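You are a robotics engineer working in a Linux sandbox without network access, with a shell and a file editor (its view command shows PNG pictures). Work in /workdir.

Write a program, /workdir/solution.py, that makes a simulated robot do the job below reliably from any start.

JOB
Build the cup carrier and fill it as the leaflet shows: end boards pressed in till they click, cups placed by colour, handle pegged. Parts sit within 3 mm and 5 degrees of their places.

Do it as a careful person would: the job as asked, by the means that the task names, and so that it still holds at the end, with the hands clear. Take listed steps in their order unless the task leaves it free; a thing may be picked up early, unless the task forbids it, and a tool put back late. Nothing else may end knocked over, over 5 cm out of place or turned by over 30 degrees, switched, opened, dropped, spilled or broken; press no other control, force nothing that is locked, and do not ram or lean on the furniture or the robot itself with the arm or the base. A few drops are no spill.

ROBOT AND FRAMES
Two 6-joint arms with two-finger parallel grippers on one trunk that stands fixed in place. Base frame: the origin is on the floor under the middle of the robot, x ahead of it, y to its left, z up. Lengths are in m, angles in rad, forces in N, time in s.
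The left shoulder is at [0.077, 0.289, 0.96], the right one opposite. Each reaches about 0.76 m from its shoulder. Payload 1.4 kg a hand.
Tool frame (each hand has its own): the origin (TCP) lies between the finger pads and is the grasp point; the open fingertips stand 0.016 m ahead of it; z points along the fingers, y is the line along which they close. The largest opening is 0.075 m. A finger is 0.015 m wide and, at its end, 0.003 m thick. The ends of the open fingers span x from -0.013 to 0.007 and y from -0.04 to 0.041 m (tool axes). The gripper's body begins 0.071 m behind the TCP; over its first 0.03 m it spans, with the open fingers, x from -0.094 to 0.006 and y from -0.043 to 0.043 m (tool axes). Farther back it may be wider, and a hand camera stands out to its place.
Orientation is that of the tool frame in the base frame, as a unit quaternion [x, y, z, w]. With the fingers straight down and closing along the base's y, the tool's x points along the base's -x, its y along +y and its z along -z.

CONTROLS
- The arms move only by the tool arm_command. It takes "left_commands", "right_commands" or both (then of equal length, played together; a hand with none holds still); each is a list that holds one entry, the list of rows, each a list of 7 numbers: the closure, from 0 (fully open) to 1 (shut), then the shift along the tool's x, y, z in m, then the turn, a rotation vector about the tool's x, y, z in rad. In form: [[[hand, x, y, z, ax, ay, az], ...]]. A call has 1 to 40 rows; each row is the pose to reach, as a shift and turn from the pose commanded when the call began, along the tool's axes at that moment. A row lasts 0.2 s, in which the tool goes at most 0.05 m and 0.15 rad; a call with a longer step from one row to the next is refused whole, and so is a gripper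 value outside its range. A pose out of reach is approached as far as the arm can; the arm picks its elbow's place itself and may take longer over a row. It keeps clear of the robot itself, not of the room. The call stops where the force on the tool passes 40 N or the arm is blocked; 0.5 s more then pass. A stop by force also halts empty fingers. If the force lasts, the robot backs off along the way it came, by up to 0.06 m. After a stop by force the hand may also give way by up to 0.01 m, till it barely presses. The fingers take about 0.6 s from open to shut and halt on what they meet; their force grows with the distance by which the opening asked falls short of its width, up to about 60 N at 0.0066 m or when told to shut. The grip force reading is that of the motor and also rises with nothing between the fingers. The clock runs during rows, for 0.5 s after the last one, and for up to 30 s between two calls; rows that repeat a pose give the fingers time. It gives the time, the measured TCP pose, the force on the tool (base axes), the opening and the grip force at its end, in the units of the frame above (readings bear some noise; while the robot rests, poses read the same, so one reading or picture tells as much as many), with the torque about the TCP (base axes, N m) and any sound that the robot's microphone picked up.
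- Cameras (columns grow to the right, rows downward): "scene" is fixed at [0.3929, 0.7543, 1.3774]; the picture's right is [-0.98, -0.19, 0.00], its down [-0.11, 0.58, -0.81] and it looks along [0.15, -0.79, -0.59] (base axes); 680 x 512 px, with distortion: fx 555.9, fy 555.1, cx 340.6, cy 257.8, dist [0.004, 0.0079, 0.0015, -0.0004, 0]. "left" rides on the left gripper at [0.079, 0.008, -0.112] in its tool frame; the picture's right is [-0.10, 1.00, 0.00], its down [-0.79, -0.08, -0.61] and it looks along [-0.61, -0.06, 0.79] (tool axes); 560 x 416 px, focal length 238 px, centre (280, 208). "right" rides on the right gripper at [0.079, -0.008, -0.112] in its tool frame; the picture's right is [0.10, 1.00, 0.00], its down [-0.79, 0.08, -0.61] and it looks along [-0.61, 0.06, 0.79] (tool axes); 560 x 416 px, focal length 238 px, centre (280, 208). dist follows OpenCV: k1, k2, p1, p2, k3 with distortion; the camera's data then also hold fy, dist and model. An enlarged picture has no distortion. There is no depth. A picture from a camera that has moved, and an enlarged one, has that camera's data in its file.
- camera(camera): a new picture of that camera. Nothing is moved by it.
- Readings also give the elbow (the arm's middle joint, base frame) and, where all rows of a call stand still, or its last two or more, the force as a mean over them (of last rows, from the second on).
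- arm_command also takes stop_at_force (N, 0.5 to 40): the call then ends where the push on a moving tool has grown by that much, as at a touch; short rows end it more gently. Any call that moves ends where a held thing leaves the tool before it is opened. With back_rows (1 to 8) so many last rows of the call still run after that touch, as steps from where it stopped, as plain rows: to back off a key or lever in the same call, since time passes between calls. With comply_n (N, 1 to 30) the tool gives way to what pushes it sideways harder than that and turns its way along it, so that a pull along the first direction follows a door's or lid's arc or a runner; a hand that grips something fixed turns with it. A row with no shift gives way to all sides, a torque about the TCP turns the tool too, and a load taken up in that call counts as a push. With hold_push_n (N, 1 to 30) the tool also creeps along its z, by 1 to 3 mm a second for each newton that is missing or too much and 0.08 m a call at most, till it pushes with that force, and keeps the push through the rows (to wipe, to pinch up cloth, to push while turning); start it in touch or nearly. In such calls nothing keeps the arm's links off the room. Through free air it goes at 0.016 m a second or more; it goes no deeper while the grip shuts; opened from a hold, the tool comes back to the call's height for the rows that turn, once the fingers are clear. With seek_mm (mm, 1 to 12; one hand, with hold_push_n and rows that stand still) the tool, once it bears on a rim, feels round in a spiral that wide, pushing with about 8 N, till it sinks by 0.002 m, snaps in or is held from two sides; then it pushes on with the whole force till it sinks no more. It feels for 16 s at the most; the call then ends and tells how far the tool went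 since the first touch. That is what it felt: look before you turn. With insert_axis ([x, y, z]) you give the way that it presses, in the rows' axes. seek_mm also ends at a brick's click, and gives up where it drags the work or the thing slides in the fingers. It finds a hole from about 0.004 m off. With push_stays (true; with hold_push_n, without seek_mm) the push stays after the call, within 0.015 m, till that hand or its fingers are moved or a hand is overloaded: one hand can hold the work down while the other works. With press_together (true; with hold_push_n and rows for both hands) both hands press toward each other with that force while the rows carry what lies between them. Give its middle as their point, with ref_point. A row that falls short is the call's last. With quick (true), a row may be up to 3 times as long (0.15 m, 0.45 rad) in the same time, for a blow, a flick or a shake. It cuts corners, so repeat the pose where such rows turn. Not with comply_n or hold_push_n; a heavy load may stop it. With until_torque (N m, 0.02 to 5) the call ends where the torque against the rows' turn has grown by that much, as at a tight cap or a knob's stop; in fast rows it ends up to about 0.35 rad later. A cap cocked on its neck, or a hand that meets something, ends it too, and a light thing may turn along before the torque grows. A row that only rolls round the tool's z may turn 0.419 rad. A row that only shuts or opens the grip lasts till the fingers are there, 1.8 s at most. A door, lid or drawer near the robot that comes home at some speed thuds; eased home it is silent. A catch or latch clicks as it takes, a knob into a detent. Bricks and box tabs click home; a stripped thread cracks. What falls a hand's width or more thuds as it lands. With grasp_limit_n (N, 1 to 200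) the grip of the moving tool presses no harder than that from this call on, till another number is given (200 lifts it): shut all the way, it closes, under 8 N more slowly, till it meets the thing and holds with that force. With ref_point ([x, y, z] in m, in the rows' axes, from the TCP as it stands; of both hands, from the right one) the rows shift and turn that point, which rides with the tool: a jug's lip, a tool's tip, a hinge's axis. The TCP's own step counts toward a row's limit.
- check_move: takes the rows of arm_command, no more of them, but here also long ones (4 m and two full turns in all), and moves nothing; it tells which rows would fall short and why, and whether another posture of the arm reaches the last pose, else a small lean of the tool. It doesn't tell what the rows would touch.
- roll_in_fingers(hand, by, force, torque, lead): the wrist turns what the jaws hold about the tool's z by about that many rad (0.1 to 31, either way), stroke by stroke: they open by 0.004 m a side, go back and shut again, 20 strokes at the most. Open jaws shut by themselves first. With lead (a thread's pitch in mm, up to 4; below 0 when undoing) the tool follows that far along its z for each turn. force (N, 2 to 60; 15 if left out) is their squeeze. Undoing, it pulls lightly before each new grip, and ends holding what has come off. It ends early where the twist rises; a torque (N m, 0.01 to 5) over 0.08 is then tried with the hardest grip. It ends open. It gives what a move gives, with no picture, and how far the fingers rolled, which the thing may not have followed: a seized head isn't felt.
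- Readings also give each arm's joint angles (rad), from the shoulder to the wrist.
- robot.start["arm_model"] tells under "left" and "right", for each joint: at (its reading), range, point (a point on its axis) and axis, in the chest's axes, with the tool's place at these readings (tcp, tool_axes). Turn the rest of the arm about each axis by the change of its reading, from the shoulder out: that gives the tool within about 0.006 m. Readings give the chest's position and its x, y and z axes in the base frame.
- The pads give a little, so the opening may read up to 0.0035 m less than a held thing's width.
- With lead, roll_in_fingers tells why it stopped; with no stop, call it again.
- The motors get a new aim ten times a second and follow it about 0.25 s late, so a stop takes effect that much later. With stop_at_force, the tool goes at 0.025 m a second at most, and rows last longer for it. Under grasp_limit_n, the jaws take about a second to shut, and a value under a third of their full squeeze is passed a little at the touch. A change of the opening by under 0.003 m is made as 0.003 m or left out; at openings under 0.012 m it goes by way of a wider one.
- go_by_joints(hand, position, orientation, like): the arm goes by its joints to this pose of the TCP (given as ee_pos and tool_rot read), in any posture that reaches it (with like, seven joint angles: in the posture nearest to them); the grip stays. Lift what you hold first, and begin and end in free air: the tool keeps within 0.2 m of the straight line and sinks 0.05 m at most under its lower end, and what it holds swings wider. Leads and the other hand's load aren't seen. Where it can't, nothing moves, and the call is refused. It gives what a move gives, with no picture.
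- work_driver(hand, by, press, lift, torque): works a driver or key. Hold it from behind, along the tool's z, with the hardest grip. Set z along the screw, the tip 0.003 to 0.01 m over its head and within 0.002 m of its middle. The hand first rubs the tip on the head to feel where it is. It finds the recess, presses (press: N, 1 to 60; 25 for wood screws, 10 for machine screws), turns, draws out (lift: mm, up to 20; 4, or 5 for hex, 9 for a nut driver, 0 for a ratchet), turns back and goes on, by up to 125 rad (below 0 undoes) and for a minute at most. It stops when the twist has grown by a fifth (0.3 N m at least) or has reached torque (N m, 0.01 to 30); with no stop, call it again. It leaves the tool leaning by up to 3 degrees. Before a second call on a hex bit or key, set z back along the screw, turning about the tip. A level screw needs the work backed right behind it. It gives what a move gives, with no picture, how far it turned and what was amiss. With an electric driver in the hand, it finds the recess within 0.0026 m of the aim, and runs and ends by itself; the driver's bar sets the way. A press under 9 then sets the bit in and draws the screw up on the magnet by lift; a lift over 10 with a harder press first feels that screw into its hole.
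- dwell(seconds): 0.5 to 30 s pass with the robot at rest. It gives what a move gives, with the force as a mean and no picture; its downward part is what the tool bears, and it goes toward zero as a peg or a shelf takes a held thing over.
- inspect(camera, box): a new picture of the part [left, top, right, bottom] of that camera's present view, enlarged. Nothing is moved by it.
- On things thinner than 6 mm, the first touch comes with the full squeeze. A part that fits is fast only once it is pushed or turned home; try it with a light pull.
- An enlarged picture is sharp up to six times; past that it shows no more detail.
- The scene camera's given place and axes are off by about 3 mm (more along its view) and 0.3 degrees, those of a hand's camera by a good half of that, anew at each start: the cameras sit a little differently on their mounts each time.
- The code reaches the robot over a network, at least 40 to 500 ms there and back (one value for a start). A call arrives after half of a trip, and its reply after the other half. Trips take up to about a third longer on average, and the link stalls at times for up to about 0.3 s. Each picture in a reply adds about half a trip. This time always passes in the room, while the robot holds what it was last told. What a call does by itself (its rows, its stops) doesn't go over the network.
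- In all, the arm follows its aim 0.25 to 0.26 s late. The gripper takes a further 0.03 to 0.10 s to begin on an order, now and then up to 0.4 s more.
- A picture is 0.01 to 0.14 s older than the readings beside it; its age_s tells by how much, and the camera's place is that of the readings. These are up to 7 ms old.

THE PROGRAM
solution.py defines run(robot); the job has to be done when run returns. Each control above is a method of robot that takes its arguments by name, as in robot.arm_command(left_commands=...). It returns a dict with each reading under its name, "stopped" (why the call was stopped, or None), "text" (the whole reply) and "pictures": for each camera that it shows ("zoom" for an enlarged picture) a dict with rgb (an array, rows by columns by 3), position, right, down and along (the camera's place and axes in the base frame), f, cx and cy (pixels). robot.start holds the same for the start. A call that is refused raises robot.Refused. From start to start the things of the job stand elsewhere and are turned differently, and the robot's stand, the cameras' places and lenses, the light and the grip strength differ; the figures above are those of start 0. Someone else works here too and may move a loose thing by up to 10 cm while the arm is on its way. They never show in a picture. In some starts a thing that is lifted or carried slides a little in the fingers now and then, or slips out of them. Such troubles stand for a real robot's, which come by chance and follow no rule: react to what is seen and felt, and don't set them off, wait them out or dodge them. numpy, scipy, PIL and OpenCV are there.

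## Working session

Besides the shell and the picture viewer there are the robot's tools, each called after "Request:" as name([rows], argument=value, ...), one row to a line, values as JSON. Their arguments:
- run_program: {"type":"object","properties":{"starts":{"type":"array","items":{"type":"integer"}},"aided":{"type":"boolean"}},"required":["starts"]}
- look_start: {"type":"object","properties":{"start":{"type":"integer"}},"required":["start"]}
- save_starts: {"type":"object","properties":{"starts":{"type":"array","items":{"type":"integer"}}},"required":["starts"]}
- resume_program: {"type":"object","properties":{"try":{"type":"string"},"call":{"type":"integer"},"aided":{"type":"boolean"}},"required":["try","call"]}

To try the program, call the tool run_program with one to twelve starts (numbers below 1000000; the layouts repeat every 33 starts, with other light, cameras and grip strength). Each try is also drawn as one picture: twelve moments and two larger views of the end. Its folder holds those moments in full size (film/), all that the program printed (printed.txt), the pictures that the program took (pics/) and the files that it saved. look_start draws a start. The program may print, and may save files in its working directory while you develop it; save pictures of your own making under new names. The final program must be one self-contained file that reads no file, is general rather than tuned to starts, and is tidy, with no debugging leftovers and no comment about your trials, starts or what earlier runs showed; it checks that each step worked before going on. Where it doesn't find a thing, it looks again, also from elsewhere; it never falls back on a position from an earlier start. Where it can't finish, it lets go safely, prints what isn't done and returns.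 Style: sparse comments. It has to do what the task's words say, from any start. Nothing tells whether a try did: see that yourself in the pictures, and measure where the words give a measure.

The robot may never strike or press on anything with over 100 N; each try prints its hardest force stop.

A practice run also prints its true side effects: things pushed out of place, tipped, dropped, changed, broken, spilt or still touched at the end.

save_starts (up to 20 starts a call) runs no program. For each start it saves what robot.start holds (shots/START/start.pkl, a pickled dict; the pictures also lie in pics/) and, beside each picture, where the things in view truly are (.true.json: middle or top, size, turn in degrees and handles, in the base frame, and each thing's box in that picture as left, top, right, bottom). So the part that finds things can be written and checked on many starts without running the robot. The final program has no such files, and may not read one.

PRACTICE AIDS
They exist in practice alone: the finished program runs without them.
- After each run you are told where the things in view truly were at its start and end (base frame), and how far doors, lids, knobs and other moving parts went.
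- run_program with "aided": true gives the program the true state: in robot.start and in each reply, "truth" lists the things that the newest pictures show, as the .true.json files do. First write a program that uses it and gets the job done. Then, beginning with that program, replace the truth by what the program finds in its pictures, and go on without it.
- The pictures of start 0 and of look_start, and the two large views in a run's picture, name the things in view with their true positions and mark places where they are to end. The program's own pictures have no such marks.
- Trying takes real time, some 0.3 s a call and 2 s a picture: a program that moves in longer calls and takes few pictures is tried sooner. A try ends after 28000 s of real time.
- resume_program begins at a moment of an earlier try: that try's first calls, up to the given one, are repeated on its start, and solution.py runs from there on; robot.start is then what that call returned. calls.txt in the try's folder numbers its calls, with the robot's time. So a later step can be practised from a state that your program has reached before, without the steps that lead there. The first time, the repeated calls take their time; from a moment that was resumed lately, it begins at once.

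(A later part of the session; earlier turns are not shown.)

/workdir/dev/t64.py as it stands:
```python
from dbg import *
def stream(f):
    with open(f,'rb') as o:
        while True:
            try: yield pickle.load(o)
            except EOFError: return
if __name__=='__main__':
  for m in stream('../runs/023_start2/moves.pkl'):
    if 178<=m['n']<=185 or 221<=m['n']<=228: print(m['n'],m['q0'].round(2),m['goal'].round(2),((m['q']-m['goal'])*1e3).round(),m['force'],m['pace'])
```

```bash
cd /workdir/dev/src; cat c_vision.py d_kin.py
```

```text
# ---------------------------------------------------------------- fitting the shapes to pictures

class Node:
    """A frame that rides on its parent; it may carry a shape, and `play` is how far it may be from where it was."""

    def __init__(self, name, shape=None, T=None, parent=None, play=None):
        self.name, self.shape, self.parent, self.play = name, shape, parent, play
        self.T = np.eye(4) if T is None else T
        self.seat, self.share = None, 1.0

    def world(self):
        return self.T if self.parent is None else self.parent.world() @ self.T

    def chain(self):
        return [self] + ([] if self.parent is None else self.parent.chain())

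    def dots(self):
        return apply(self.world(), self.shape.dots)

    def middle(self):
        return apply(self.world(), self.shape.centre)


def corners(node, T=None):
    return apply(node.world() if T is None else T, node.shape.corners)


def settle(poses):
    for node, T in poses.items():
        node.T = T


def camera_pose(picture):
    u, _, vt = np.linalg.svd(np.c_[picture['right'], picture['down'], picture['along']])
    return pose(picture['position'], u @ vt)


def sample(image, uv):
    flat_uv = np.asarray(uv, np.float32).reshape(-1, 2)
    n = len(flat_uv)
    grid = np.zeros((n // 1024 + 1, 1024, 2), np.float32)
    grid.reshape(-1, 2)[:n] = flat_uv
    out = cv2.remap(image, grid, None, cv2.INTER_LINEAR, borderMode=cv2.BORDER_REPLICATE)
    return out.reshape(-1, *image.shape[2:])[:n].reshape(np.shape(uv)[:-1] + image.shape[2:])


def hue_score(tone, hue):
    """How well tones (log colours, less that of the cloth) agree with a hue."""
    a, b, light = tone[..., 0] - tone[..., 1], tone[..., 1] - tone[..., 2], tone.mean(-1)
    if hue == 'wood':
        return ramp(a + b, 0.35, 0.58) * ramp(b - 0.35 * a, -0.05, 0.05) * ramp(a, 0, 0.1)
    if hue == 'red':
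        return ramp(a - 2 * b, 0.1, 0.35) * ramp(a, 0.2, 0.4)
    if hue == 'green':
        return ramp(b - a, 0.15, 0.3) * ramp(a, 0.1, 0)
    if hue == 'blue':
        return np.maximum(ramp(-a - b, 0.15, 0.35), ramp(-b, 0.02, 0.14) * ramp(light, -0.4, -0.8))
    if hue == 'white':
        return ramp(np.hypot(a - 0.17, b - 0.2), 0.2, 0.12) * ramp(light, -0.7, -0.4)
    if hue == 'dark':
        return ramp(light, -0.1, -0.4)
    return ramp(np.hypot(a, b), 0.14, 0.07)


class View:
    """A hand's picture, taken from the frame `eye` past the nodes in `body`."""

    def __init__(self, picture, eye, body=(), cloth=None):
        self.eye, self.body = eye, list(body)
        self.f = float(picture['f'])
        self.c = np.array([picture['cx'], picture['cy']], float) - PIXEL_MIDDLE
        self.rgb = np.ascontiguousarray(picture['rgb'])
        self.size = np.array(self.rgb.shape[1::-1])
        self.cloth = self.commonest_tone() if cloth is None else cloth
        self.tones, self.zoom = {}, 1.0

    def commonest_tone(self):
        spots = np.mgrid[0.3:0.7:0.005, -0.45:0.45:0.005, TABLE:TABLE + 1].reshape(3, -1).T
        tone = np.log(sample(cv2.blur(self.rgb, (5, 5)), self.project(spots[self.sees(spots, [])])) + 14.0)
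        chroma = np.diff(tone)
        near = norm(chroma[::20, None] - chroma, axis=2) < 0.04
        return np.median(tone[near[near.sum(1).argmax()]], 0).astype(np.float32)

    def tone(self, blur):
        if blur not in self.tones:
            self.tones[blur] = np.log(cv2.GaussianBlur(self.rgb.astype(np.float32), (0, 0), blur) + 14) - self.cloth
        return self.tones[blur]

    def freeze(self):
        """Cuts the view loose from its hand, which may then move on."""
        self.eye = Node('eye', T=self.eye.world())
        self.body = [Node(n.name, n.shape, inv(self.eye.T) @ n.world(), self.eye) for n in self.body]
        return self

    def cover(self, nodes):
        """The pixels that the nodes or the robot take up."""
        mask = np.zeros(self.rgb.shape[:2], np.uint8)
        for node in [*nodes, *self.body]:
            P = apply(inv(self.eye.world()) @ node.world(), node.shape.quads)
            for quad in np.round(self.pixels(P[P[..., 2].min(1) > 0.01])).astype(np.int32):
                cv2.fillConvexPoly(mask, quad, 1)
        return cv2.dilate(mask, np.ones((5, 5), np.uint8))

    def pixels(self, P):
        return self.f * P[..., :2] / np.maximum(P[..., 2:], 1e-3) + self.c

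    def project(self, X):
        return self.pixels(apply(inv(self.eye.world()), X))

    def inside(self, uv, margin=2):
        return ((uv >= margin) & (uv <= self.size - 1 - margin)).all(-1)

    def rays(self, uv):
        uv = np.asarray(uv, float)
        return np.concatenate([(uv - self.c) / self.f, np.ones(uv.shape[:-1] + (1,))], -1)

    def on_level(self, uv, z):
        T = self.eye.world()
        d = self.rays(uv) @ T[:3, :3].T
        return T[:3, 3] + d * ((z - T[2, 3]) / d[..., 2:])

    def sees(self, X, hiders, slack=0.4 * MM):
        from_world = inv(self.eye.world())
        P = apply(from_world, X)
        seen = (P[:, 2] > 0.02) & self.inside(self.pixels(P))
        reach = 1 - slack / norm(P, axis=1)
        for node in [*self.body, *hiders]:
            pick = np.flatnonzero(seen)
            if not len(pick):
                break
            s, T = node.shape, from_world @ node.world()
            origin, d = inv(T)[:3, 3], P[pick] @ T[:3, :3] + 1e-12
            t0, t1 = (s.lo - origin) / d, (s.hi - origin) / d
            enter, leave = np.minimum(t0, t1).max(1), np.maximum(t0, t1).min(1)
            near = (enter <= leave) & (leave > 0) & (enter < reach[pick])
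            if not near.any():
                continue
            pick, d = pick[near], d[near]
            depth = ((s.quads[:, 0] - origin) * s.normals).sum(1)
            front = depth < -1e-7
            V = s.quads[front] - origin
            walls = np.cross(V, np.roll(V, -1, 1)).transpose(1, 2, 0)
            i, j = np.nonzero(np.logical_and.reduce([d @ wall <= 1e-14 for wall in walls]))
            t = depth[front][j] / np.minimum((d[i] * s.normals[front][j]).sum(1), -1e-12)
            seen[pick[i[t < reach[pick[i]]]]] = False
        return seen

    def shows(self, node, hiders):
        """The area, in pixels, over which the node should show, and the part of it that has its hue."""
        T, s = node.world(), node.shape
        step = len(s.dots) // 400 + 1
        X = apply(T, s.dots[::step] + 0.5 * MM * s.facing[::step])
        sight = self.eye.world()[:3, 3] - X
        area = (sight * (s.facing[::step] @ T[:3, :3].T)).sum(1) / norm(sight, axis=1) ** 3
        area = np.maximum(area, 0) * self.sees(X, hiders) * step * (3.5 * MM * self.f) ** 2
        return area.sum(), area @ hue_score(sample(self.tone(0.7), self.project(X)), s.hue)


PIXEL_MIDDLE = 0.5


class Outline:
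    """Points on the edges of a node that a view can see, and the picture's edges near each of them."""

    def __init__(self, view, node, hiders, gap):
        self.view, self.node = view, node
        s, T = node.shape, inv(view.eye.world()) @ node.world()
        sight = unit(inv(T)[:3, 3] - (s.a + s.b) / 2)
        f1, f2 = (s.n1 * sight).sum(1), (s.n2 * sight).sum(1)
        rim = (f1 > 0) != (f2 > 0)
        A, B = apply(T, s.a), apply(T, s.b)
        k = np.flatnonzero((rim | (s.sharp & (f1 > 0))) & (np.maximum(A[:, 2], B[:, 2]) > 0.03))
        length = norm(np.cross(s.b[k] - s.a[k], sight[k]), axis=1) * view.f / np.maximum((A + B)[k, 2] / 2, 0.08)
        count = np.clip(np.round(length / gap), 1, 150).astype(int)
        e = np.repeat(k, count)
        along = (np.arange(len(e)) - np.repeat(np.cumsum(count) - count, count) + 0.5) / np.repeat(count, count)
        span = np.repeat(length / count, count)
        X = s.a[e] + (s.b - s.a)[e] * along[:, None]
        ok = span > (0.3 if s is PEG else 1.2)
        ok[ok] = view.sees(apply(node.world(), X[ok]), hiders)
        e = e[ok]
        self.X, self.span, self.rim = X[ok], np.minimum(span[ok], gap), rim[e]
        self.tangent, self.out = unit(s.b - s.a)[e], unit(s.n1 + s.n2)[e]
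        self.weight = self.span / gap

    def locate(self):
        T = inv(self.view.eye.world()) @ self.node.world()
        self.P = apply(T, self.X)
        return self.view.pixels(self.P)

    def aim(self):
        self.uv = self.locate()
        R = (inv(self.view.eye.world()) @ self.node.world())[:3, :3]
        self.along = unit(self.view.pixels(self.P + 1e-4 * self.tangent @ R.T) - self.uv)
        self.normal = self.along[:, ::-1] * [1, -1]
        outward = self.view.pixels(self.P + 1e-4 * self.out @ R.T) - self.uv
        self.normal *= np.where((self.normal * outward).sum(1) < 0, -1, 1)[:, None]

    def profile(self, reach, blur):
        """Strength of the picture's edges along each point's normal."""
        self.aim()
        step = max(0.5, blur * 0.6)
        pad = int(round((1.2 + blur) / step))
        offsets = np.arange(-int(reach / step) - pad, int(reach / step) + pad + 1) * step
        side = np.linspace(-0.4, 0.4, 5)[:, None, None] * self.span[:, None] * self.along
        grid = (self.uv + side)[:, :, None] + offsets[:, None] * self.normal[:, None]
        tone = sample(self.view.tone(blur), grid).mean(0)
        slope = (tone[:, pad + 1:tone.shape[1] - pad + 1] - tone[:, pad - 1:-pad - 1]) * (0.6 + blur) / step
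        grey = slope.mean(2)
        strength = np.sqrt(grey ** 2 + 1.5 * ((slope - grey[..., None]) ** 2).sum(2))
        own = hue_score(tone, self.node.shape.hue)
        inner, outer = own[:, :-2 * pad], own[:, 2 * pad:]
        fits = np.where(self.rim[:, None], inner, np.maximum(inner, outer))
        return offsets[pad:-pad], strength, 0.1 + 0.9 * fits

    def search(self, reach, blur):
        offsets, g, fits = self.profile(reach, blur)
        left, mid, right = g[:, :-2], g[:, 1:-1], g[:, 2:]
        worth = np.where((mid > left) & (mid >= right), ramp(mid, 0.015, 0.3) ** 0.7 * fits[:, 1:-1], 0)
        where = offsets[1:-1] + (offsets[1] - offsets[0]) * np.clip(
            (right - left) / np.maximum(2 * (2 * mid - left - right), 1e-9), -0.5, 0.5)
        top = np.argsort(-worth, 1)[:, :5]
        self.found, self.worth = np.take_along_axis(where, top, 1), np.take_along_axis(worth, top, 1)

    def match(self, width):
        miss = self.found - ((self.locate() - self.uv) * self.normal).sum(1)[:, None]
        w = self.worth * np.exp(-0.5 * (miss / width) ** 2)
        total = w.sum(1)
        return (w * miss).sum(1) / (total + 1e-9), total / (total + 0.12)

    def jacobian(self, free):
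        eye, P = self.view.eye.world(), self.P
        grad = np.c_[self.normal, -(self.normal * P[:, :2]).sum(1) / P[:, 2]] * (self.view.f / P[:, 2:]) @ eye[:3, :3].T
        X = apply(eye, P)
        J = np.zeros((len(P), 6 * len(free)))
        for i, node in enumerate(free):
            sign = (node in self.node.chain()) - (node in self.view.eye.chain())
            if sign:
                T = node.world()
                J[:, 6 * i:6 * i + 6] = sign * np.c_[grad @ T[:3, :3], np.cross(X - T[:3, 3], grad) @ T[:3, :3]]
        return J


COARSE = [(14, 2.0, 6, 3), (7, 1.2, 3, 1.5), (4, 0.7, 1.5, 0.7), (3, 0.7, 0.8, 0.6)]
FINE, WIDE = COARSE[1:], [(26, 3.2, 11, 5)] + COARSE


class Fit:
    """Moves the nodes in `free` (node: spread of its prior) till the edges of `nodes` lie on those in the views."""

    def __init__(self, views, nodes, hiders, free, stages=COARSE, priors=None, gap=9):
        order = list(free)
        priors = {**{n: n.T if n.seat is None else n.seat for n in order}, **(priors or {})}
        stiff = np.concatenate([np.maximum(free[n], 1e-6) ** -2.0 for n in order] or [np.zeros(0)])
        H = np.diag(stiff)
        for k, (reach, blur, wide, narrow) in enumerate(stages):
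            if k in (0, len(stages) - 2):
                lines = [Outline(v, n, hiders, gap) for v in views for n in nodes]
                lines = [o for o in lines if len(o.X)]
            scales = [o.view.zoom ** (0.3 + 0.23 * (len(stages) - 1 - k)) for o in lines]
            for o, scale in zip(lines, scales):
                o.search(reach * scale, blur * scale)
            J = np.vstack([o.jacobian(order) for o in lines] or [np.zeros((0, len(stiff)))])
            for width in np.geomspace(wide, narrow, 6) if lines and order else ():
                miss, w = np.hstack([np.array(o.match(width * s)) * [o.weight ** 0, o.weight / (1 + width * s) ** 2]
                                     for o, s in zip(lines, scales)])
                off = np.concatenate([twist(inv(priors[n]) @ n.T) for n in order])
                H = J.T @ (J * w[:, None]) + np.diag(stiff)
                step = 1.3 * np.linalg.solve(H, J.T @ (w * miss) - stiff * off)
                for i, n in enumerate(order):
                    n.T = n.T @ untwist(step[6 * i:6 * i + 6])
        self.lines, self.covariance = lines, inv(H)
        self.cost = sum(((twist(inv(priors[n]) @ n.T) / np.maximum(free[n], 1e-6)) ** 2).sum() for n in order)
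        for o in lines:
            o.hold = o.match(0.8 * o.view.zoom ** 0.5)[1]

    def support(self, nodes, view=None):
        """The share of the nodes' edge points that the pictures bear out, and their number."""
        lines = [o for o in self.lines if o.node in nodes and view in (None, o.view)]
        count = sum(o.weight.sum() for o in lines)
        return sum((o.hold * o.weight).sum() for o in lines) / max(count, 1e-6), count
# ---------------------------------------------------------------- the arm's joints

Q_LOW = np.array([-2.583, -1.536, 0.035, -1.536, 0.035, -2.059])
Q_HIGH = np.array([3.019, 2.059, 3.054, 1.536, 3.107, 2.059])
UPPER_ARM, FOREARM, FOREARM_BEND = 0.264, math.hypot(0.245, 0.06), math.atan2(0.06, 0.245)
WRIST_LINK, WRIST = 0.074, np.array([-0.044, 0.0, -0.1663])
STRETCHED = math.cos(0.31)


def links(side, q):
    """The frames of the six joints and the tool's pose; side is 1 for the left arm, -1 for the right."""
    steps = [(shift(0.06, 0.3 * side, 0.96), turn(z=-side * q[0])), (shift(x=0.02), turn(y=q[1])),
             (shift(z=UPPER_ARM), turn(y=q[2] - math.pi / 2)), (shift(0.245, 0, 0.06), turn(y=q[3] - math.pi / 2)),
             (shift(z=-WRIST_LINK), turn(x=side * (q[4] - math.pi / 2))), (np.eye(4), turn(z=side * q[5]))]
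    frames = list(itertools.accumulate((a @ b for a, b in steps), np.matmul))
    return frames + [frames[-1] @ DOWN @ pose(-WRIST)]


def forward(side, q):
    return links(side, q)[-1]


def joint_rates(side, q):
    frames = links(side, q)
    axes = np.array([sign * F[:3, k] for F, k, sign in zip(frames, (2, 1, 1, 1, 0, 2), (-side, 1, 1, 1, side, side))])
    arms = frames[-1][:3, 3] - np.array([F[:3, 3] for F in frames[:6]])
    return np.r_[np.cross(axes, arms).T, axes.T]


def off_shelf(x, z):
    """The distance from the shelf on which the arms stand."""
    return np.hypot(np.maximum(x - 0.162, 0), np.maximum(z - 0.86, 0))


def backward(side, T, offsets=0.0):
    """Joint angles (elbow up) for one pose or a stack of poses, and how far they stay inside their limits."""
    R = T[..., :3, :3]
    x, y, z = np.moveaxis(T[..., :3, 3] + R @ WRIST - [0.06, 0.3 * side, 0.96], -1, 0)
    az = np.arctan2(y, x)
    c, s = np.cos(az)[..., None], np.sin(az)[..., None]
    M = R @ DOWN[:3, :3]
    radial, sideways, up = c * M[..., 0, :] + s * M[..., 1, :], c * M[..., 1, :] - s * M[..., 0, :], M[..., 2, :]
    pitch = np.arctan2(radial[..., 2], up[..., 2])
    r, h = np.hypot(x, y) - 0.02 + WRIST_LINK * np.sin(pitch), z + WRIST_LINK * np.cos(pitch)
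    cos_elbow = (r * r + h * h - UPPER_ARM ** 2 - FOREARM ** 2) / (2 * UPPER_ARM * FOREARM)
    elbow = np.arccos(np.clip(cos_elbow, -1, STRETCHED))
    q2 = np.arctan2(r, h) - np.arctan2(FOREARM * np.sin(elbow), UPPER_ARM + FOREARM * np.cos(elbow))
    q3 = elbow + FOREARM_BEND
    true = np.stack([-side * az, q2, q3, pitch + math.pi - q2 - q3,
                     math.pi / 2 - side * np.arcsin(np.clip(sideways[..., 2], -1, 1)),
                     side * np.arctan2(sideways[..., 0], sideways[..., 1])], -1)
    q = true - offsets
    inside = np.minimum(np.minimum(q, true) - Q_LOW, Q_HIGH - np.maximum(q, true)).min(-1)
    palm = T[..., :3, 3] + R @ [-0.044, 0, -0.07]
    room = np.minimum.reduce([off_shelf(0.06 + (r + 0.02) * c[..., 0], 0.96 + h) - 0.048,
                              off_shelf(0.06 + x, 0.96 + z) - 0.04, off_shelf(palm[..., 0], palm[..., 2]) - 0.045])
    return q, np.minimum.reduce([inside, 3 * (STRETCHED - 0.007 - cos_elbow), 10 * room])
```

```bash
cd /workdir/dev; cat grid.py; python grid.py v/a.png 4 0.6 ../runs/034_start87/pics/000_scene.png $(for n in 004 007 009 011 013 016 018; do echo ../runs/034_start87/pics/${n}_left.png; done) $(for n in 022 024 027 029 031 034 036; do echo ../runs/034_start87/pics/${n}_right.png; done)
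```

```text
import sys,cv2,numpy as np
out=sys.argv[1]; cols=int(sys.argv[2]); sc=float(sys.argv[3]); fs=sys.argv[4:]
ims=[cv2.imread(f) for f in fs]
h=max(i.shape[0] for i in ims); w=max(i.shape[1] for i in ims)
T=[]
for f,i in zip(fs,ims):
    t=np.zeros((h,w,3),np.uint8); t[:i.shape[0],:i.shape[1]]=i
    t=cv2.resize(t,None,fx=sc,fy=sc,interpolation=cv2.INTER_AREA if sc<1 else cv2.INTER_CUBIC)
    cv2.putText(t,f.split('/')[-1][:-4],(3,14),0,0.45,(0,255,255),1); T.append(t)
while len(T)%cols: T.append(np.zeros_like(T[0]))
cv2.imwrite(out,np.vstack([np.hstack(T[i:i+cols]) for i in range(0,len(T),cols)]))
```

View /workdir/dev/v/a.png

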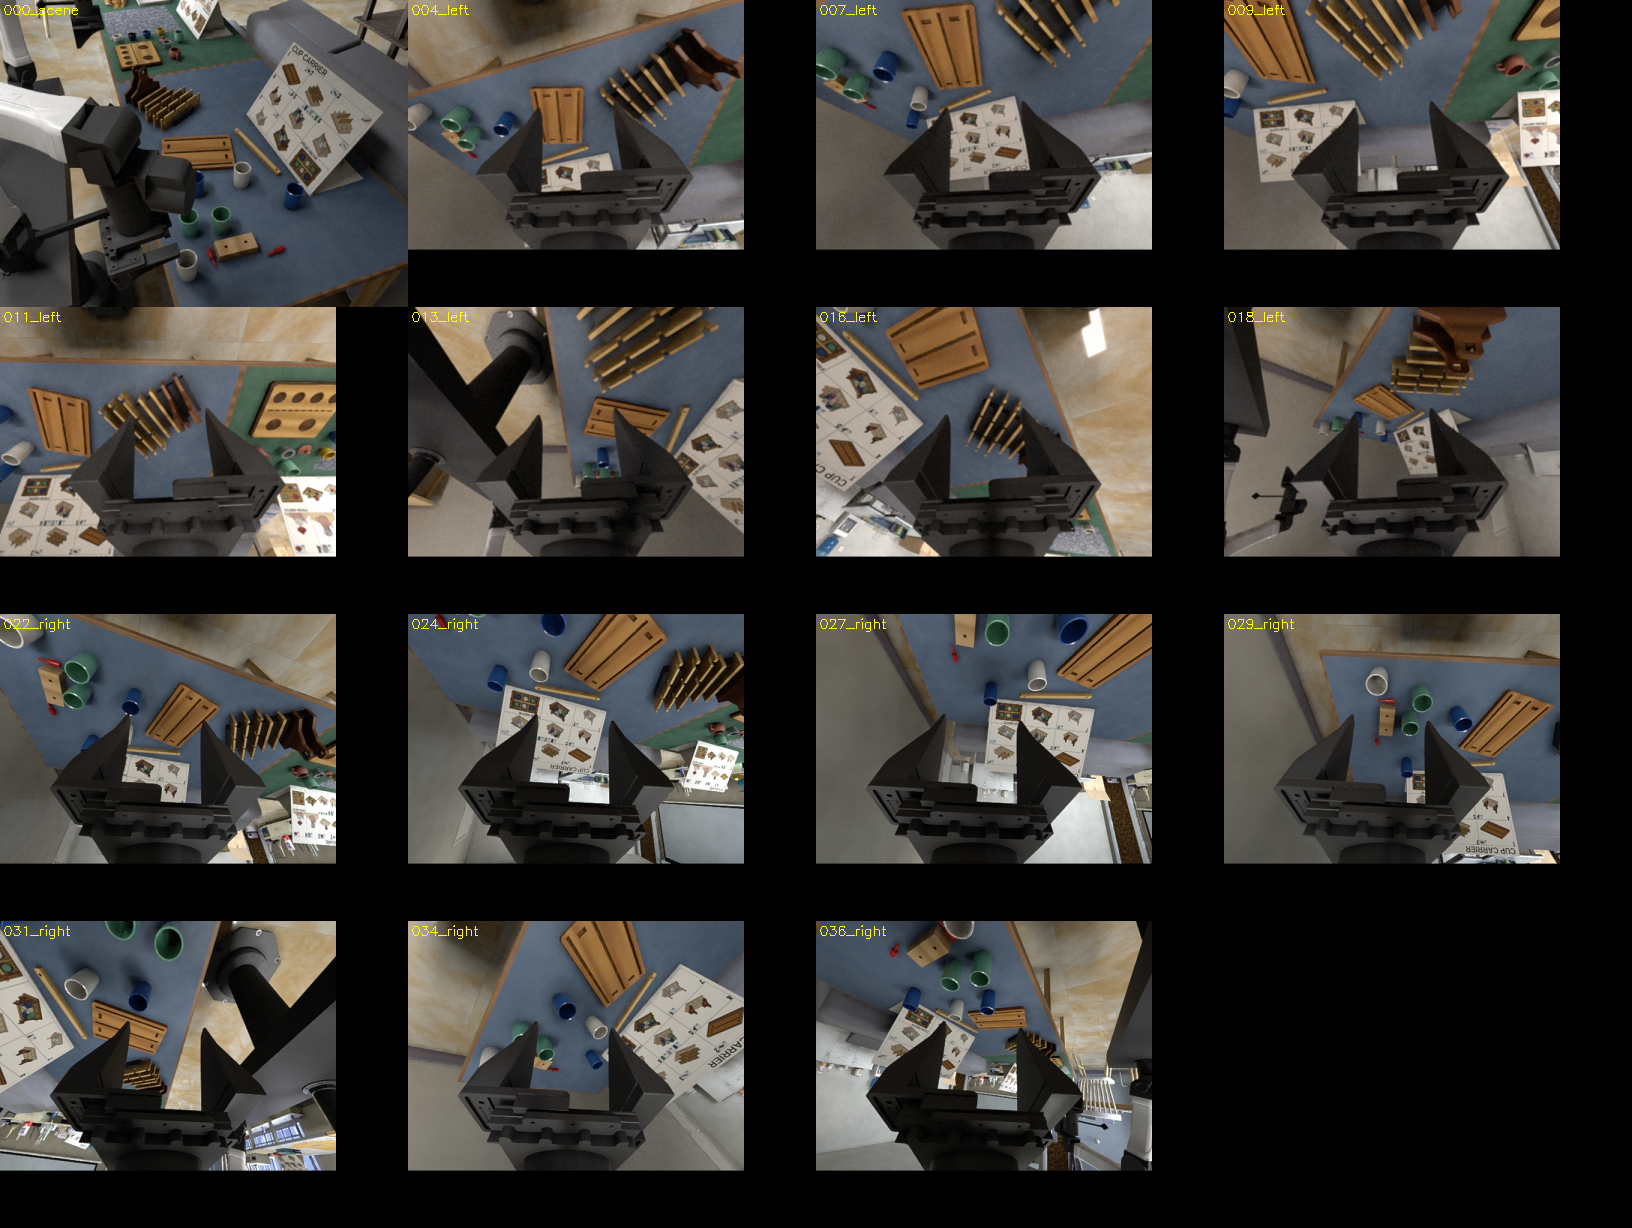

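```bash
cd /workdir/dev; cat live.py; cat src/f_hand.py; ls *.py | tr '\n' ' '; ls ../runs | tr '\n' ' '
```

```text
np.set_printoptions(legacy='1.25',precision=4,suppress=True,linewidth=200)
class Proxy:
    is_robot=True;truth=[]
    def __init__(s,r): s.r,s.start,s.Refused,s.n,s.t=r,r.start,r.Refused,0,0
    def __getattr__(s,k):
        def f(**a):
            s.n+=1;out=getattr(s.r,k)(**a);s.t=out.get('time_s',s.t);s.truth=(s.truth+[out['truth']])[-2:] if 'truth' in out and k in('camera','inspect') else s.truth;return out
        return f
def spy(*a):
    with open('log.txt','a') as f: print(f'{PX.n} {PX.t:.0f}s',*a,file=f)
def spy_reply(hand,reply):
    t=[l for l in reply['text'].splitlines() if not l.startswith(('left_','right_','time_s','chest','left joints','right joints'))]
    if t: spy('   reply',hand.name,' | '.join(t)[:260])
def spy_look(job,views,*a):
    for v in views: v.tones={}
    dump((job,views,*a),f'look{PX.n:04d}.pkl')
def spy_fit(job,views,fit,subject):
    with open('truth.pkl','ab') as f: pickle.dump(dict(n=PX.n,truth=PX.truth[-len(views):],subject=job.things.index(subject),held=[job.things.index(h.load) for h in job.hands if h.load],est=[(n.name,n.world(),n.middle(),n.chain()[-1] is job.base.parent) for n in job.things]),f)
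    ims=[draw(v,None,None,1,fit) for v in views];h=max(i.shape[0] for i in ims)
    cv2.imwrite(f'look{PX.n:04d}.jpg',np.hstack([np.pad(i,((0,h-i.shape[0]),(0,0),(0,0))) for i in ims])[...,::-1])
def checkpoint(job): spy('checkpoint');dump((job,PX.n),f'ck{PX.n:04d}.pkl')
def spy_move(h,before,drag,pace,free):
    with open('moves.pkl','ab') as f: pickle.dump(dict(n=PX.n,side=h.side,q0=before,q=h.q,goal=h.goal,drag=drag,sag=h.sag.copy(),push=h.push,pace=pace,free=free,load=h.load and h.load.name,force=h.force),f)
_run=run
def run(robot):
    global PX
    PX=Proxy(robot);t=time.time()
    try:
        if RESUME:
            job,PX.n=undump(RESUME,PX);upgrade(job);Job.__init__=lambda s,r:s.__dict__.update(job.__dict__);Job.begin=lambda s:None;_run(PX)
        else: _run(PX)
    except Exception as e:
        import traceback;spy(traceback.format_exc());print('EXC',repr(e))
    spy('end',round(time.time()-t),round(time.process_time()))
def spy_views(views,family,known):
    cv2.imwrite(f'look{PX.n:04d}.jpg',draw(views[-1],family,family+known,1)[...,::-1])
    for v in views: v.tones={}
    dump((views,family,known),f'find{PX.n:04d}.pkl')
# ---------------------------------------------------------------- one arm with its hand and camera

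OPEN = 0.075
LASH = np.array([2.1, 2.0, 0.8, 0.0, 0.9, 0.8]) * 1e-3
STIFFNESS = np.array([80.0, 80, 80, 20, 20, 20])
FRICTION = np.array([4.9, 3, 7, 5.3, 7.2, 6.6]) * 1e-3
FRICTION_PER_REACH = np.array([0, 25, 0, 0, 0, 0]) * 1e-3
CLOSE_ENOUGH = np.array([1.0, 1.2, 1.5, 2, 3, 3]) * 1e-3
SHAKE, SHAKE_PERIODS = np.array([2.2, 1.6, 2.2, 3, 3, 3]), np.array([4.3, 3.4, 5.2, 3.8, 4.7, 3.1])
ERRORS = np.r_[[0.003] * 3, 0.007, 0.007, 0.003, 0.01, 0.015, 0.015, [0.04] * 3, [0.0014] * 3, [0.002] * 3]


def hull_at(width):
    return np.vstack([FINGERS[0].dots - EY * width / 2, FINGERS[1].dots + EY * width / 2, PALM.dots, BOOM.dots])


class Hand:
    """Keeps the tool's true pose, from the readings and what the pictures showed to be amiss with them."""

    def __init__(self, robot, name, side):
        self.robot, self.name, self.side = robot, name, side
        self.tool = Node(name, play=spread(2.5, 2.5, 0.4, 0.4))
        self.eye = Node('camera', parent=self.tool)
        self.fingers = [Node('finger', shape, parent=self.tool) for shape in FINGERS]
        self.gripper = self.fingers + [Node('palm', shape, parent=self.tool) for shape in (PALM, BOOM)]
        self.limbs = [Node('limb', shape) for shape in LIMBS]
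        self.body = self.gripper + self.limbs
        self.frame, self.offsets, self.slack = np.eye(4), np.zeros(6), np.eye(4)
        self.way, self.push = np.zeros(6), np.zeros(3)
        self.sag = np.zeros(6)
        self.closure, self.load, self.grasp, self.cloth = 0.0, None, None, None
        self.heard, self.adrift = '', False
        self.read(robot.start)
        self.goal, self.aim = self.q, self.tool.T
        picture = robot.start['pictures'][name]
        self.mount = self.eye.T = inv(self.tool.T) @ camera_pose(picture)
        self.lens = View(picture, self.eye, self.gripper[:3], np.zeros(3))
        self.lens.rgb = None  #DBG

    def set_errors(self, errors):
        errors, shoulder = errors * ERRORS, shift(0.06, 0.3 * self.side, 0.96)
        self.frame, self.offsets = shoulder @ untwist(errors[:6]) @ inv(shoulder), errors[6:12]
        self.eye.T = self.mount @ untwist(errors[12:])

    def pose_at(self, q):
        return self.frame @ forward(self.side, q + self.offsets) @ self.slack

    def joints_for(self, T):
        return backward(self.side, inv(self.frame) @ T @ inv(self.slack), self.offsets)

    def limbs_at(self, q):
        return [self.frame @ F for F in links(self.side, q + self.offsets)[1:4]]

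    def read(self, reply):
        """The joint readings are coarse, so the tool's pose is used to sharpen them."""
        q = np.delete(reply[self.name + '_joint angles'], 2)
        T = pose(reply[self.name + '_ee_pos'], Rotation.from_quat(reply[self.name + '_tool_rot']).as_matrix())
        F, weight = forward(self.side, q), np.array([6, 6, 6, 1, 1, 1])
        miss = np.r_[T[:3, 3] - F[:3, 3], twist(T @ inv(F))[3:]]
        J = joint_rates(self.side, q) * weight[:, None]
        self.q = q + np.linalg.solve(J.T @ J + np.eye(6), J.T @ (miss * weight)) - LASH * self.way
        self.width = float(reply[self.name + '_grip_width'])
        self.force = np.array(reply[self.name + '_ft_force'])
        self.refresh()

    def refresh(self):
        self.tool.T = self.pose_at(self.q)
        for finger, side in zip(self.fingers, (-1, 1)):
            finger.T = shift(y=side * self.width / 2)
        for limb, T in zip(self.limbs, self.limbs_at(self.q)):
            limb.T = T

    def trust(self):
        """Takes the tool's pose, as a fit has left it, for the true one."""
        self.slack = self.slack @ inv(self.pose_at(self.q)) @ self.tool.T

    def ghost(self, q):
        """The arm and hand as they would stand at these joint angles."""
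        return ([Node(n.name, n.shape, self.pose_at(q) @ n.T) for n in self.gripper]
                + [Node('limb', shape, T) for shape, T in zip(LIMBS, self.limbs_at(q))])

    def jump(self, T):
        """Goes by the robot's own path to a pose as it is read; for free air only."""
        q = backward(self.side, T)[0]
        self.way = np.where(abs(q - self.goal) > 0.03, np.sign(q - self.goal), self.way)
        self.read(self.robot.go_by_joints(hand=self.name, position=T[:3, 3].tolist(), like=np.insert(q, 2, 0).tolist(),
                                          orientation=Rotation.from_matrix(T[:3, :3]).as_quat().tolist()))
        self.goal, self.aim, self.adrift = q, T, False

    def send(self, poses, **options):
        rows, last = [], self.aim
        for T in poses:
            step = twist(inv(last) @ T)
            n = int(max(norm(step[:3]) / 0.048, norm(step[3:]) / 0.14)) + 1
            rows += [between(last, T, (k + 1) / n) for k in range(n)]
            last = T
        for k in range(0, len(rows), 40):
            self.play([self.aim] + rows[k:k + 40], options)

    def play(self, poses, options):
        rows = [[self.closure, *twist(inv(poses[0]) @ T).tolist()] for T in poses[1:]]
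        reply = self.robot.arm_command(**{self.name + '_commands': [rows]}, **options)
        self.aim, stopped = poses[-1], reply['stopped']
        self.read(reply)
        self.heard += ' '.join(line for line in reply['text'].splitlines() if line.startswith('heard'))
        spy_reply(self, reply)  #DBG
        if stopped:
            self.aim = forward(self.side, self.q)
        elif short := re.search(r'out of reach.*?\(row (\d+): ([^;]*);(?: short by ([\d.]+) m)?', reply['text']):
            reached, asked = poses[int(short[1]) - 1:][:2]
            self.aim = between(asked, reached, min(1, float(short[3] or 1) / (norm((asked - reached)[:3, 3]) + 1e-6)))
            stopped = short[2]
        if stopped:
            self.goal, self.push, self.adrift = self.q, np.zeros(3), True
        if self.load and ('left the tool' in reply['text'] or self.width < 0.5 * self.grasp.width):
            raise Upset(f'the {self.load.name} slipped out of the {self.name} hand', self.load)
        if stopped:
            raise Stopped(f'the {self.name} arm was stopped: {stopped}')

    def friction(self, q):
        return FRICTION + FRICTION_PER_REACH * norm(joint_rates(self.side, q)[:3, 0])

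    def command(self, q, push):
        q = q + self.sag + joint_rates(self.side, q)[:3].T @ push / STIFFNESS
        return forward(self.side, np.clip(q, Q_LOW + 0.004, Q_HIGH - 0.004))

    def shake(self, push, vigour=1.0, rows=12):
        """Jiggles all joints just past their friction while pushing lightly, so that a part slips into its seat."""
        t = np.arange(1, rows + 1)[:, None]
        waves = np.sin(2 * math.pi * t / SHAKE_PERIODS + 1e4 * self.q) * np.minimum(np.minimum(t, rows - t) / 2, 1)
        self.push, self.way = np.array(push, float), np.zeros(6)
        self.send([self.command(self.goal + w * vigour * SHAKE * self.friction(self.goal), self.push) for w in waves])

    def drive(self, path, pace=1.0, push=(0, 0, 0), free=True):
        """Eases the joints along a path, leading them by what friction holds back and by what `push` (N) needs."""
        path = np.vstack([self.q if free else self.goal, path])
        path = np.vstack([path[0]] + [np.linspace(a, b, int(abs(b - a).max() / 0.05) + 2)[1:]
                                      for a, b in zip(path, path[1:])])
        poses = [forward(self.side, q) for q in path]
        steps = np.array([twist(inv(a) @ b) for a, b in zip(poses, poses[1:])])
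        effort = np.r_[0, np.cumsum(np.maximum(norm(steps[:, :3], axis=1) / 0.035, norm(steps[:, 3:], axis=1) / 0.1)
                                    + 1e-9)] / pace
        u = np.linspace(0, 1, int(max(1.5 * effort[-1], norm(push - self.push) / 2.5)) + 3)[1:]
        u = u * u * (3 - 2 * u)
        rows = np.array([np.interp(u * effort[-1], effort, column) for column in path.T]).T
        aims, run = [], np.zeros(6)
        for q, change, s in zip(rows, np.diff(np.vstack([path[0], rows]), axis=0), u):
            self.way = np.clip(self.way + change / 2e-3, -1, 1)
            run = np.where(run * change >= 0, run, 0) + change
            drag = self.friction(q) * np.sign(run) * (abs(run) > CLOSE_ENOUGH)
            aims.append(self.command(q + drag, self.push + s * (push - self.push)))
        self.goal, self.push = path[-1], np.array(push, float)
        before = self.q  #DBG
        self.send(aims)
        spy_move(self, before, drag, pace, free)  #DBG
        if free:
            self.sag = self.sag + [0.25, 0.45, 0.45, 0.45, 0.25, 0.25] * np.clip(self.goal - self.q, -0.012, 0.012) * (drag != 0)
            self.sag = np.clip(self.sag, -0.03, 0.03)

    def straight(self, T, start):
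        start = self.pose_at(start)
        count = int(norm(T[:3, 3] - start[:3, 3]) / 0.01) + 1
        q = self.joints_for(np.array([between(start, T, (k + 1) / count) for k in range(count)]))[0]
        return np.clip(q, Q_LOW, Q_HIGH)

    def slide(self, T, pace=0.3, push=(0, 0, 0), free=True):
        self.drive(self.straight(T, self.q if free else self.goal), pace, push, free)

    def relax(self):
        self.goal = self.q
        self.drive(self.q, free=False)

    def press(self, push):
        self.drive(self.goal, push=push, free=False)

    def open(self, width):
        self.closure = float(np.clip(1 - width / OPEN, 0, 1))
        self.send([self.aim] * 2)

    def shut(self, force):
        self.closure = 1.0
        self.send([self.aim] * 5, grasp_limit_n=force)

    def view(self, focus=None, hiders=()):
        """A picture, enlarged about the points `focus` as far as the camera has them in view."""
        size = self.lens.size
        uv = np.array([[0, 0], size]) if focus is None else np.clip(self.lens.project(focus), 0, size)
        part = max((np.ptp(uv, axis=0) + 24) / size)
        if part > 0.9:
            picture = self.robot.camera(camera=self.name)['pictures'][self.name]
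        else:
            half = max(part, 0.25) * size / 2
            middle = np.clip((uv.min(0) + uv.max(0)) / 2, half, size - half)
            box = np.round(np.r_[middle - half, middle + half]).astype(int).tolist()
            picture = self.robot.inspect(camera=self.name, box=box)['pictures']['zoom']
        view = View(picture, self.eye, [*self.lens.body, *hiders], self.cloth)
        view.zoom, self.cloth = view.f / self.lens.f, view.cloth
        return view
build.py dbg.py e1.py e10.py e11.py e12.py e13.py e14.py e15.py e16.py e17.py e2.py e3.py e4.py e5.py e6.py e7.py e8.py e9.py ed.py exp1.py exp20.py exp30.py exp31.py exp40.py exp_multi.py grid.py k.py kin0.py live.py mkenv.py mont.py mv.py off.py off2.py rect.py sf.py spy.py t1.py t10.py t11.py t12.py t13.py t14.py t15.py t16.py t17.py t18.py t19.py t2.py t20.py t21.py t22.py t23.py t24.py t25.py t26.py t27.py t28.py t29.py t3.py t30.py t31.py t32.py t33.py t34.py t35.py t4.py t40.py t41.py t42.py t43.py t44.py t45.py t46.py t47.py t48.py t49.py t5.py t50.py t6.py t60.py t61.py t62.py t63.py t64.py t65.py t66.py t67.py t7.py t70.py t71.py t72.py t73.py t74.py t75.py t76.py t8.py t80.py t81.py t82.py t83.py t84.py t85.py t88.py t9.py top.py 002_start1 004_start8 005_start8 006_start0 006_start16 006_start23 007_start8 008_start1 008_start23 008_start5 009_start1 010_start1 011_start0 011_start1 011_start12 011_start14 011_start15 011_start16 011_start21 011_start28 011_start3 011_start5 012_start1 012_start14 013_start1 013_start14 013_start5 014_start1 015_start1 016_start1 016_start12 016_start14 017_start1 017_start12 017_start14 018_start1 018_start12 018_start14 019_start1 019_start12 019_start14 020_start14 021_start14 022_start0 022_start1 022_start12 022_start15 022_start16 022_start5 023_start0 023_start1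 023_start10 023_start12 023_start15 023_start16 023_start2 023_start4 023_start6 023_start7 023_start8 023_start9 024_start1 024_start14 024_start5 025_start2 026_start2 027_start0 027_start1 027_start10 027_start12 027_start15 027_start16 027_start2 027_start21 027_start3 027_start4 027_start8 027_start9 028_start16 029_start16 030_start44 030_start46 030_start50 030_start51 030_start52 030_start53 030_start55 030_start56 030_start57 030_start58 030_start59 030_start60 031_start1 031_start21 031_start39 031_start4 031_start40 031_start47 031_start59 031_start61 031_start62 031_start63 031_start64 031_start65 032_start66 032_start67 032_start68 032_start69 032_start70 032_start71 032_start72 032_start73 032_start74 032_start75 032_start76 032_start77 033_start66 033_start67 033_start68 033_start69 033_start70 033_start71 033_start72 033_start73 033_start74 033_start75 033_start76 033_start78 034_start66 034_start73 034_start78 034_start79 034_start80 034_start81 034_start82 034_start83 034_start84 034_start85 034_start86 034_start87 
```

```bash
cd /workdir/dev; cat ../runs/034_start87/pics/004_left.json | head -c 900; echo; cat t74.py; for d in ../runs/0{23,27,30,31,32,33,34}_*; do echo -n "$(basename $d):$(ls $d/pics 2>/dev/null| grep -c png) "; done
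```

```text
{"position": [0.2612, 0.1245, 1.1148], "right": [0.2741, 0.9617, -0.0027], "down": [0.6928, -0.1955, 0.6941], "along": [0.6669, -0.1921, -0.7199], "f": 238.0, "cx": 280.0, "cy": 208.0, "age_s": 0.021}
from t64 import *
import os
def final(r):
    L=list(stream(f'{r}/truth.pkl'));last=L[-1];T={}
    for tr in last['truth']:
        for t in tr:T[t['name'],tuple(t['centre'])]=t
    T=list(T.values());b=[t for t in T if t['name']=='carrier base'][0]
    B=flat(*b['centre'][:2],b['yaw']*DEG,0)
    # refine yaw from the wooden parts and pegs
    def loc(B,t):return apply(inv(B),t['centre'])
    nom={'tall tea cup':[(x,y) for x in(-62,0,62) for y in(-31,31)],'long slat':[(0,y) for y in(-62,0,62)],'cross slat':[(x,0) for x in(-31,31)],'end board':[(x,0) for x in(-93,93)],'handle bar':[(0,0)],'handle peg':[(-107,0),(107,0)],'carrier base':[(0,0)]}
    def off(B,t):
        d=loc(B,t)[:2]*1e3-np.array(nom[t['name']]);return d[norm(d,axis=1).argmin()]
    W=[t for t in T if t['name'] in('long slat','cross slat','end board','carrier base') and norm(off(B,t))<5]
    x=least_squares(lambda x:np.r_[np.concatenate([off(B@flat(x[0]*1e-3,x[1]*1e-3,x[2]*DEG,0),t) for t in W]),x],np.zeros(3)).x
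    B=B@flat(x[0]*1e-3,x[1]*1e-3,x[2]*DEG,0)
    E=[e for e in last['est'] if e[3]];EB=E[0][1];out=[]
    for t in T:
        if t['name'] in('tall tea cup','handle bar','handle peg') and norm(off(B,t))<9:
            e=min(E,key=lambda e:norm(e[2]-t['centre']));p=apply(inv(EB),e[2])[:2]*1e3*np.sign(EB[:2,0]@B[:2,0]);d=p-np.array(nom[t['name']]);d=d[norm(d,axis=1).argmin()]
            out.append(f"{e[0].split()[0][0] if 'cup' in e[0] else e[0][-3:]}{norm(off(B,t)):.1f}/{norm(d):.1f}"+(f"t{t['tilt']}" if t['tilt'] else ''))
    return ' '.join(out)
if __name__=='__main__':
  for r in sorted(glob.glob(f'../runs/{sys.argv[1]}_*'),key=lambda s:int(s.split('start')[1])): print(r[8:],final(r))
023_start0:0 023_start1:0 023_start10:0 023_start12:0 023_start15:0 023_start16:0 023_start2:0 023_start4:0 023_start6:0 023_start7:0 023_start8:0 023_start9:0 027_start0:0 027_start1:0 027_start10:0 027_start12:0 027_start15:0 027_start16:0 027_start2:0 027_start21:0 027_start3:0 027_start4:0 027_start8:0 027_start9:0 030_start44:0 030_start46:0 030_start50:0 030_start51:0 030_start52:0 030_start53:0 030_start55:0 030_start56:0 030_start57:0 030_start58:0 030_start59:0 030_start60:0 031_start1:0 031_start21:0 031_start39:0 031_start4:0 031_start40:0 031_start47:0 031_start59:0 031_start61:0 031_start62:0 031_start63:0 031_start64:0 031_start65:0 032_start66:0 032_start67:0 032_start68:0 032_start69:0 032_start70:0 032_start71:0 032_start72:0 032_start73:0 032_start74:0 032_start75:0 032_start76:0 032_start77:0 033_start66:0 033_start67:0 033_start68:0 033_start69:0 033_start70:0 033_start71:0 033_start72:0 033_start73:0 033_start74:0 033_start75:0 033_start76:0 033_start78:0 034_start66:161 034_start73:162 034_start78:157 034_start79:282 034_start80:386 034_start81:268 034_start82:276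 034_start83:293 034_start84:315 034_start85:292 034_start86:315 034_start87:258 
```

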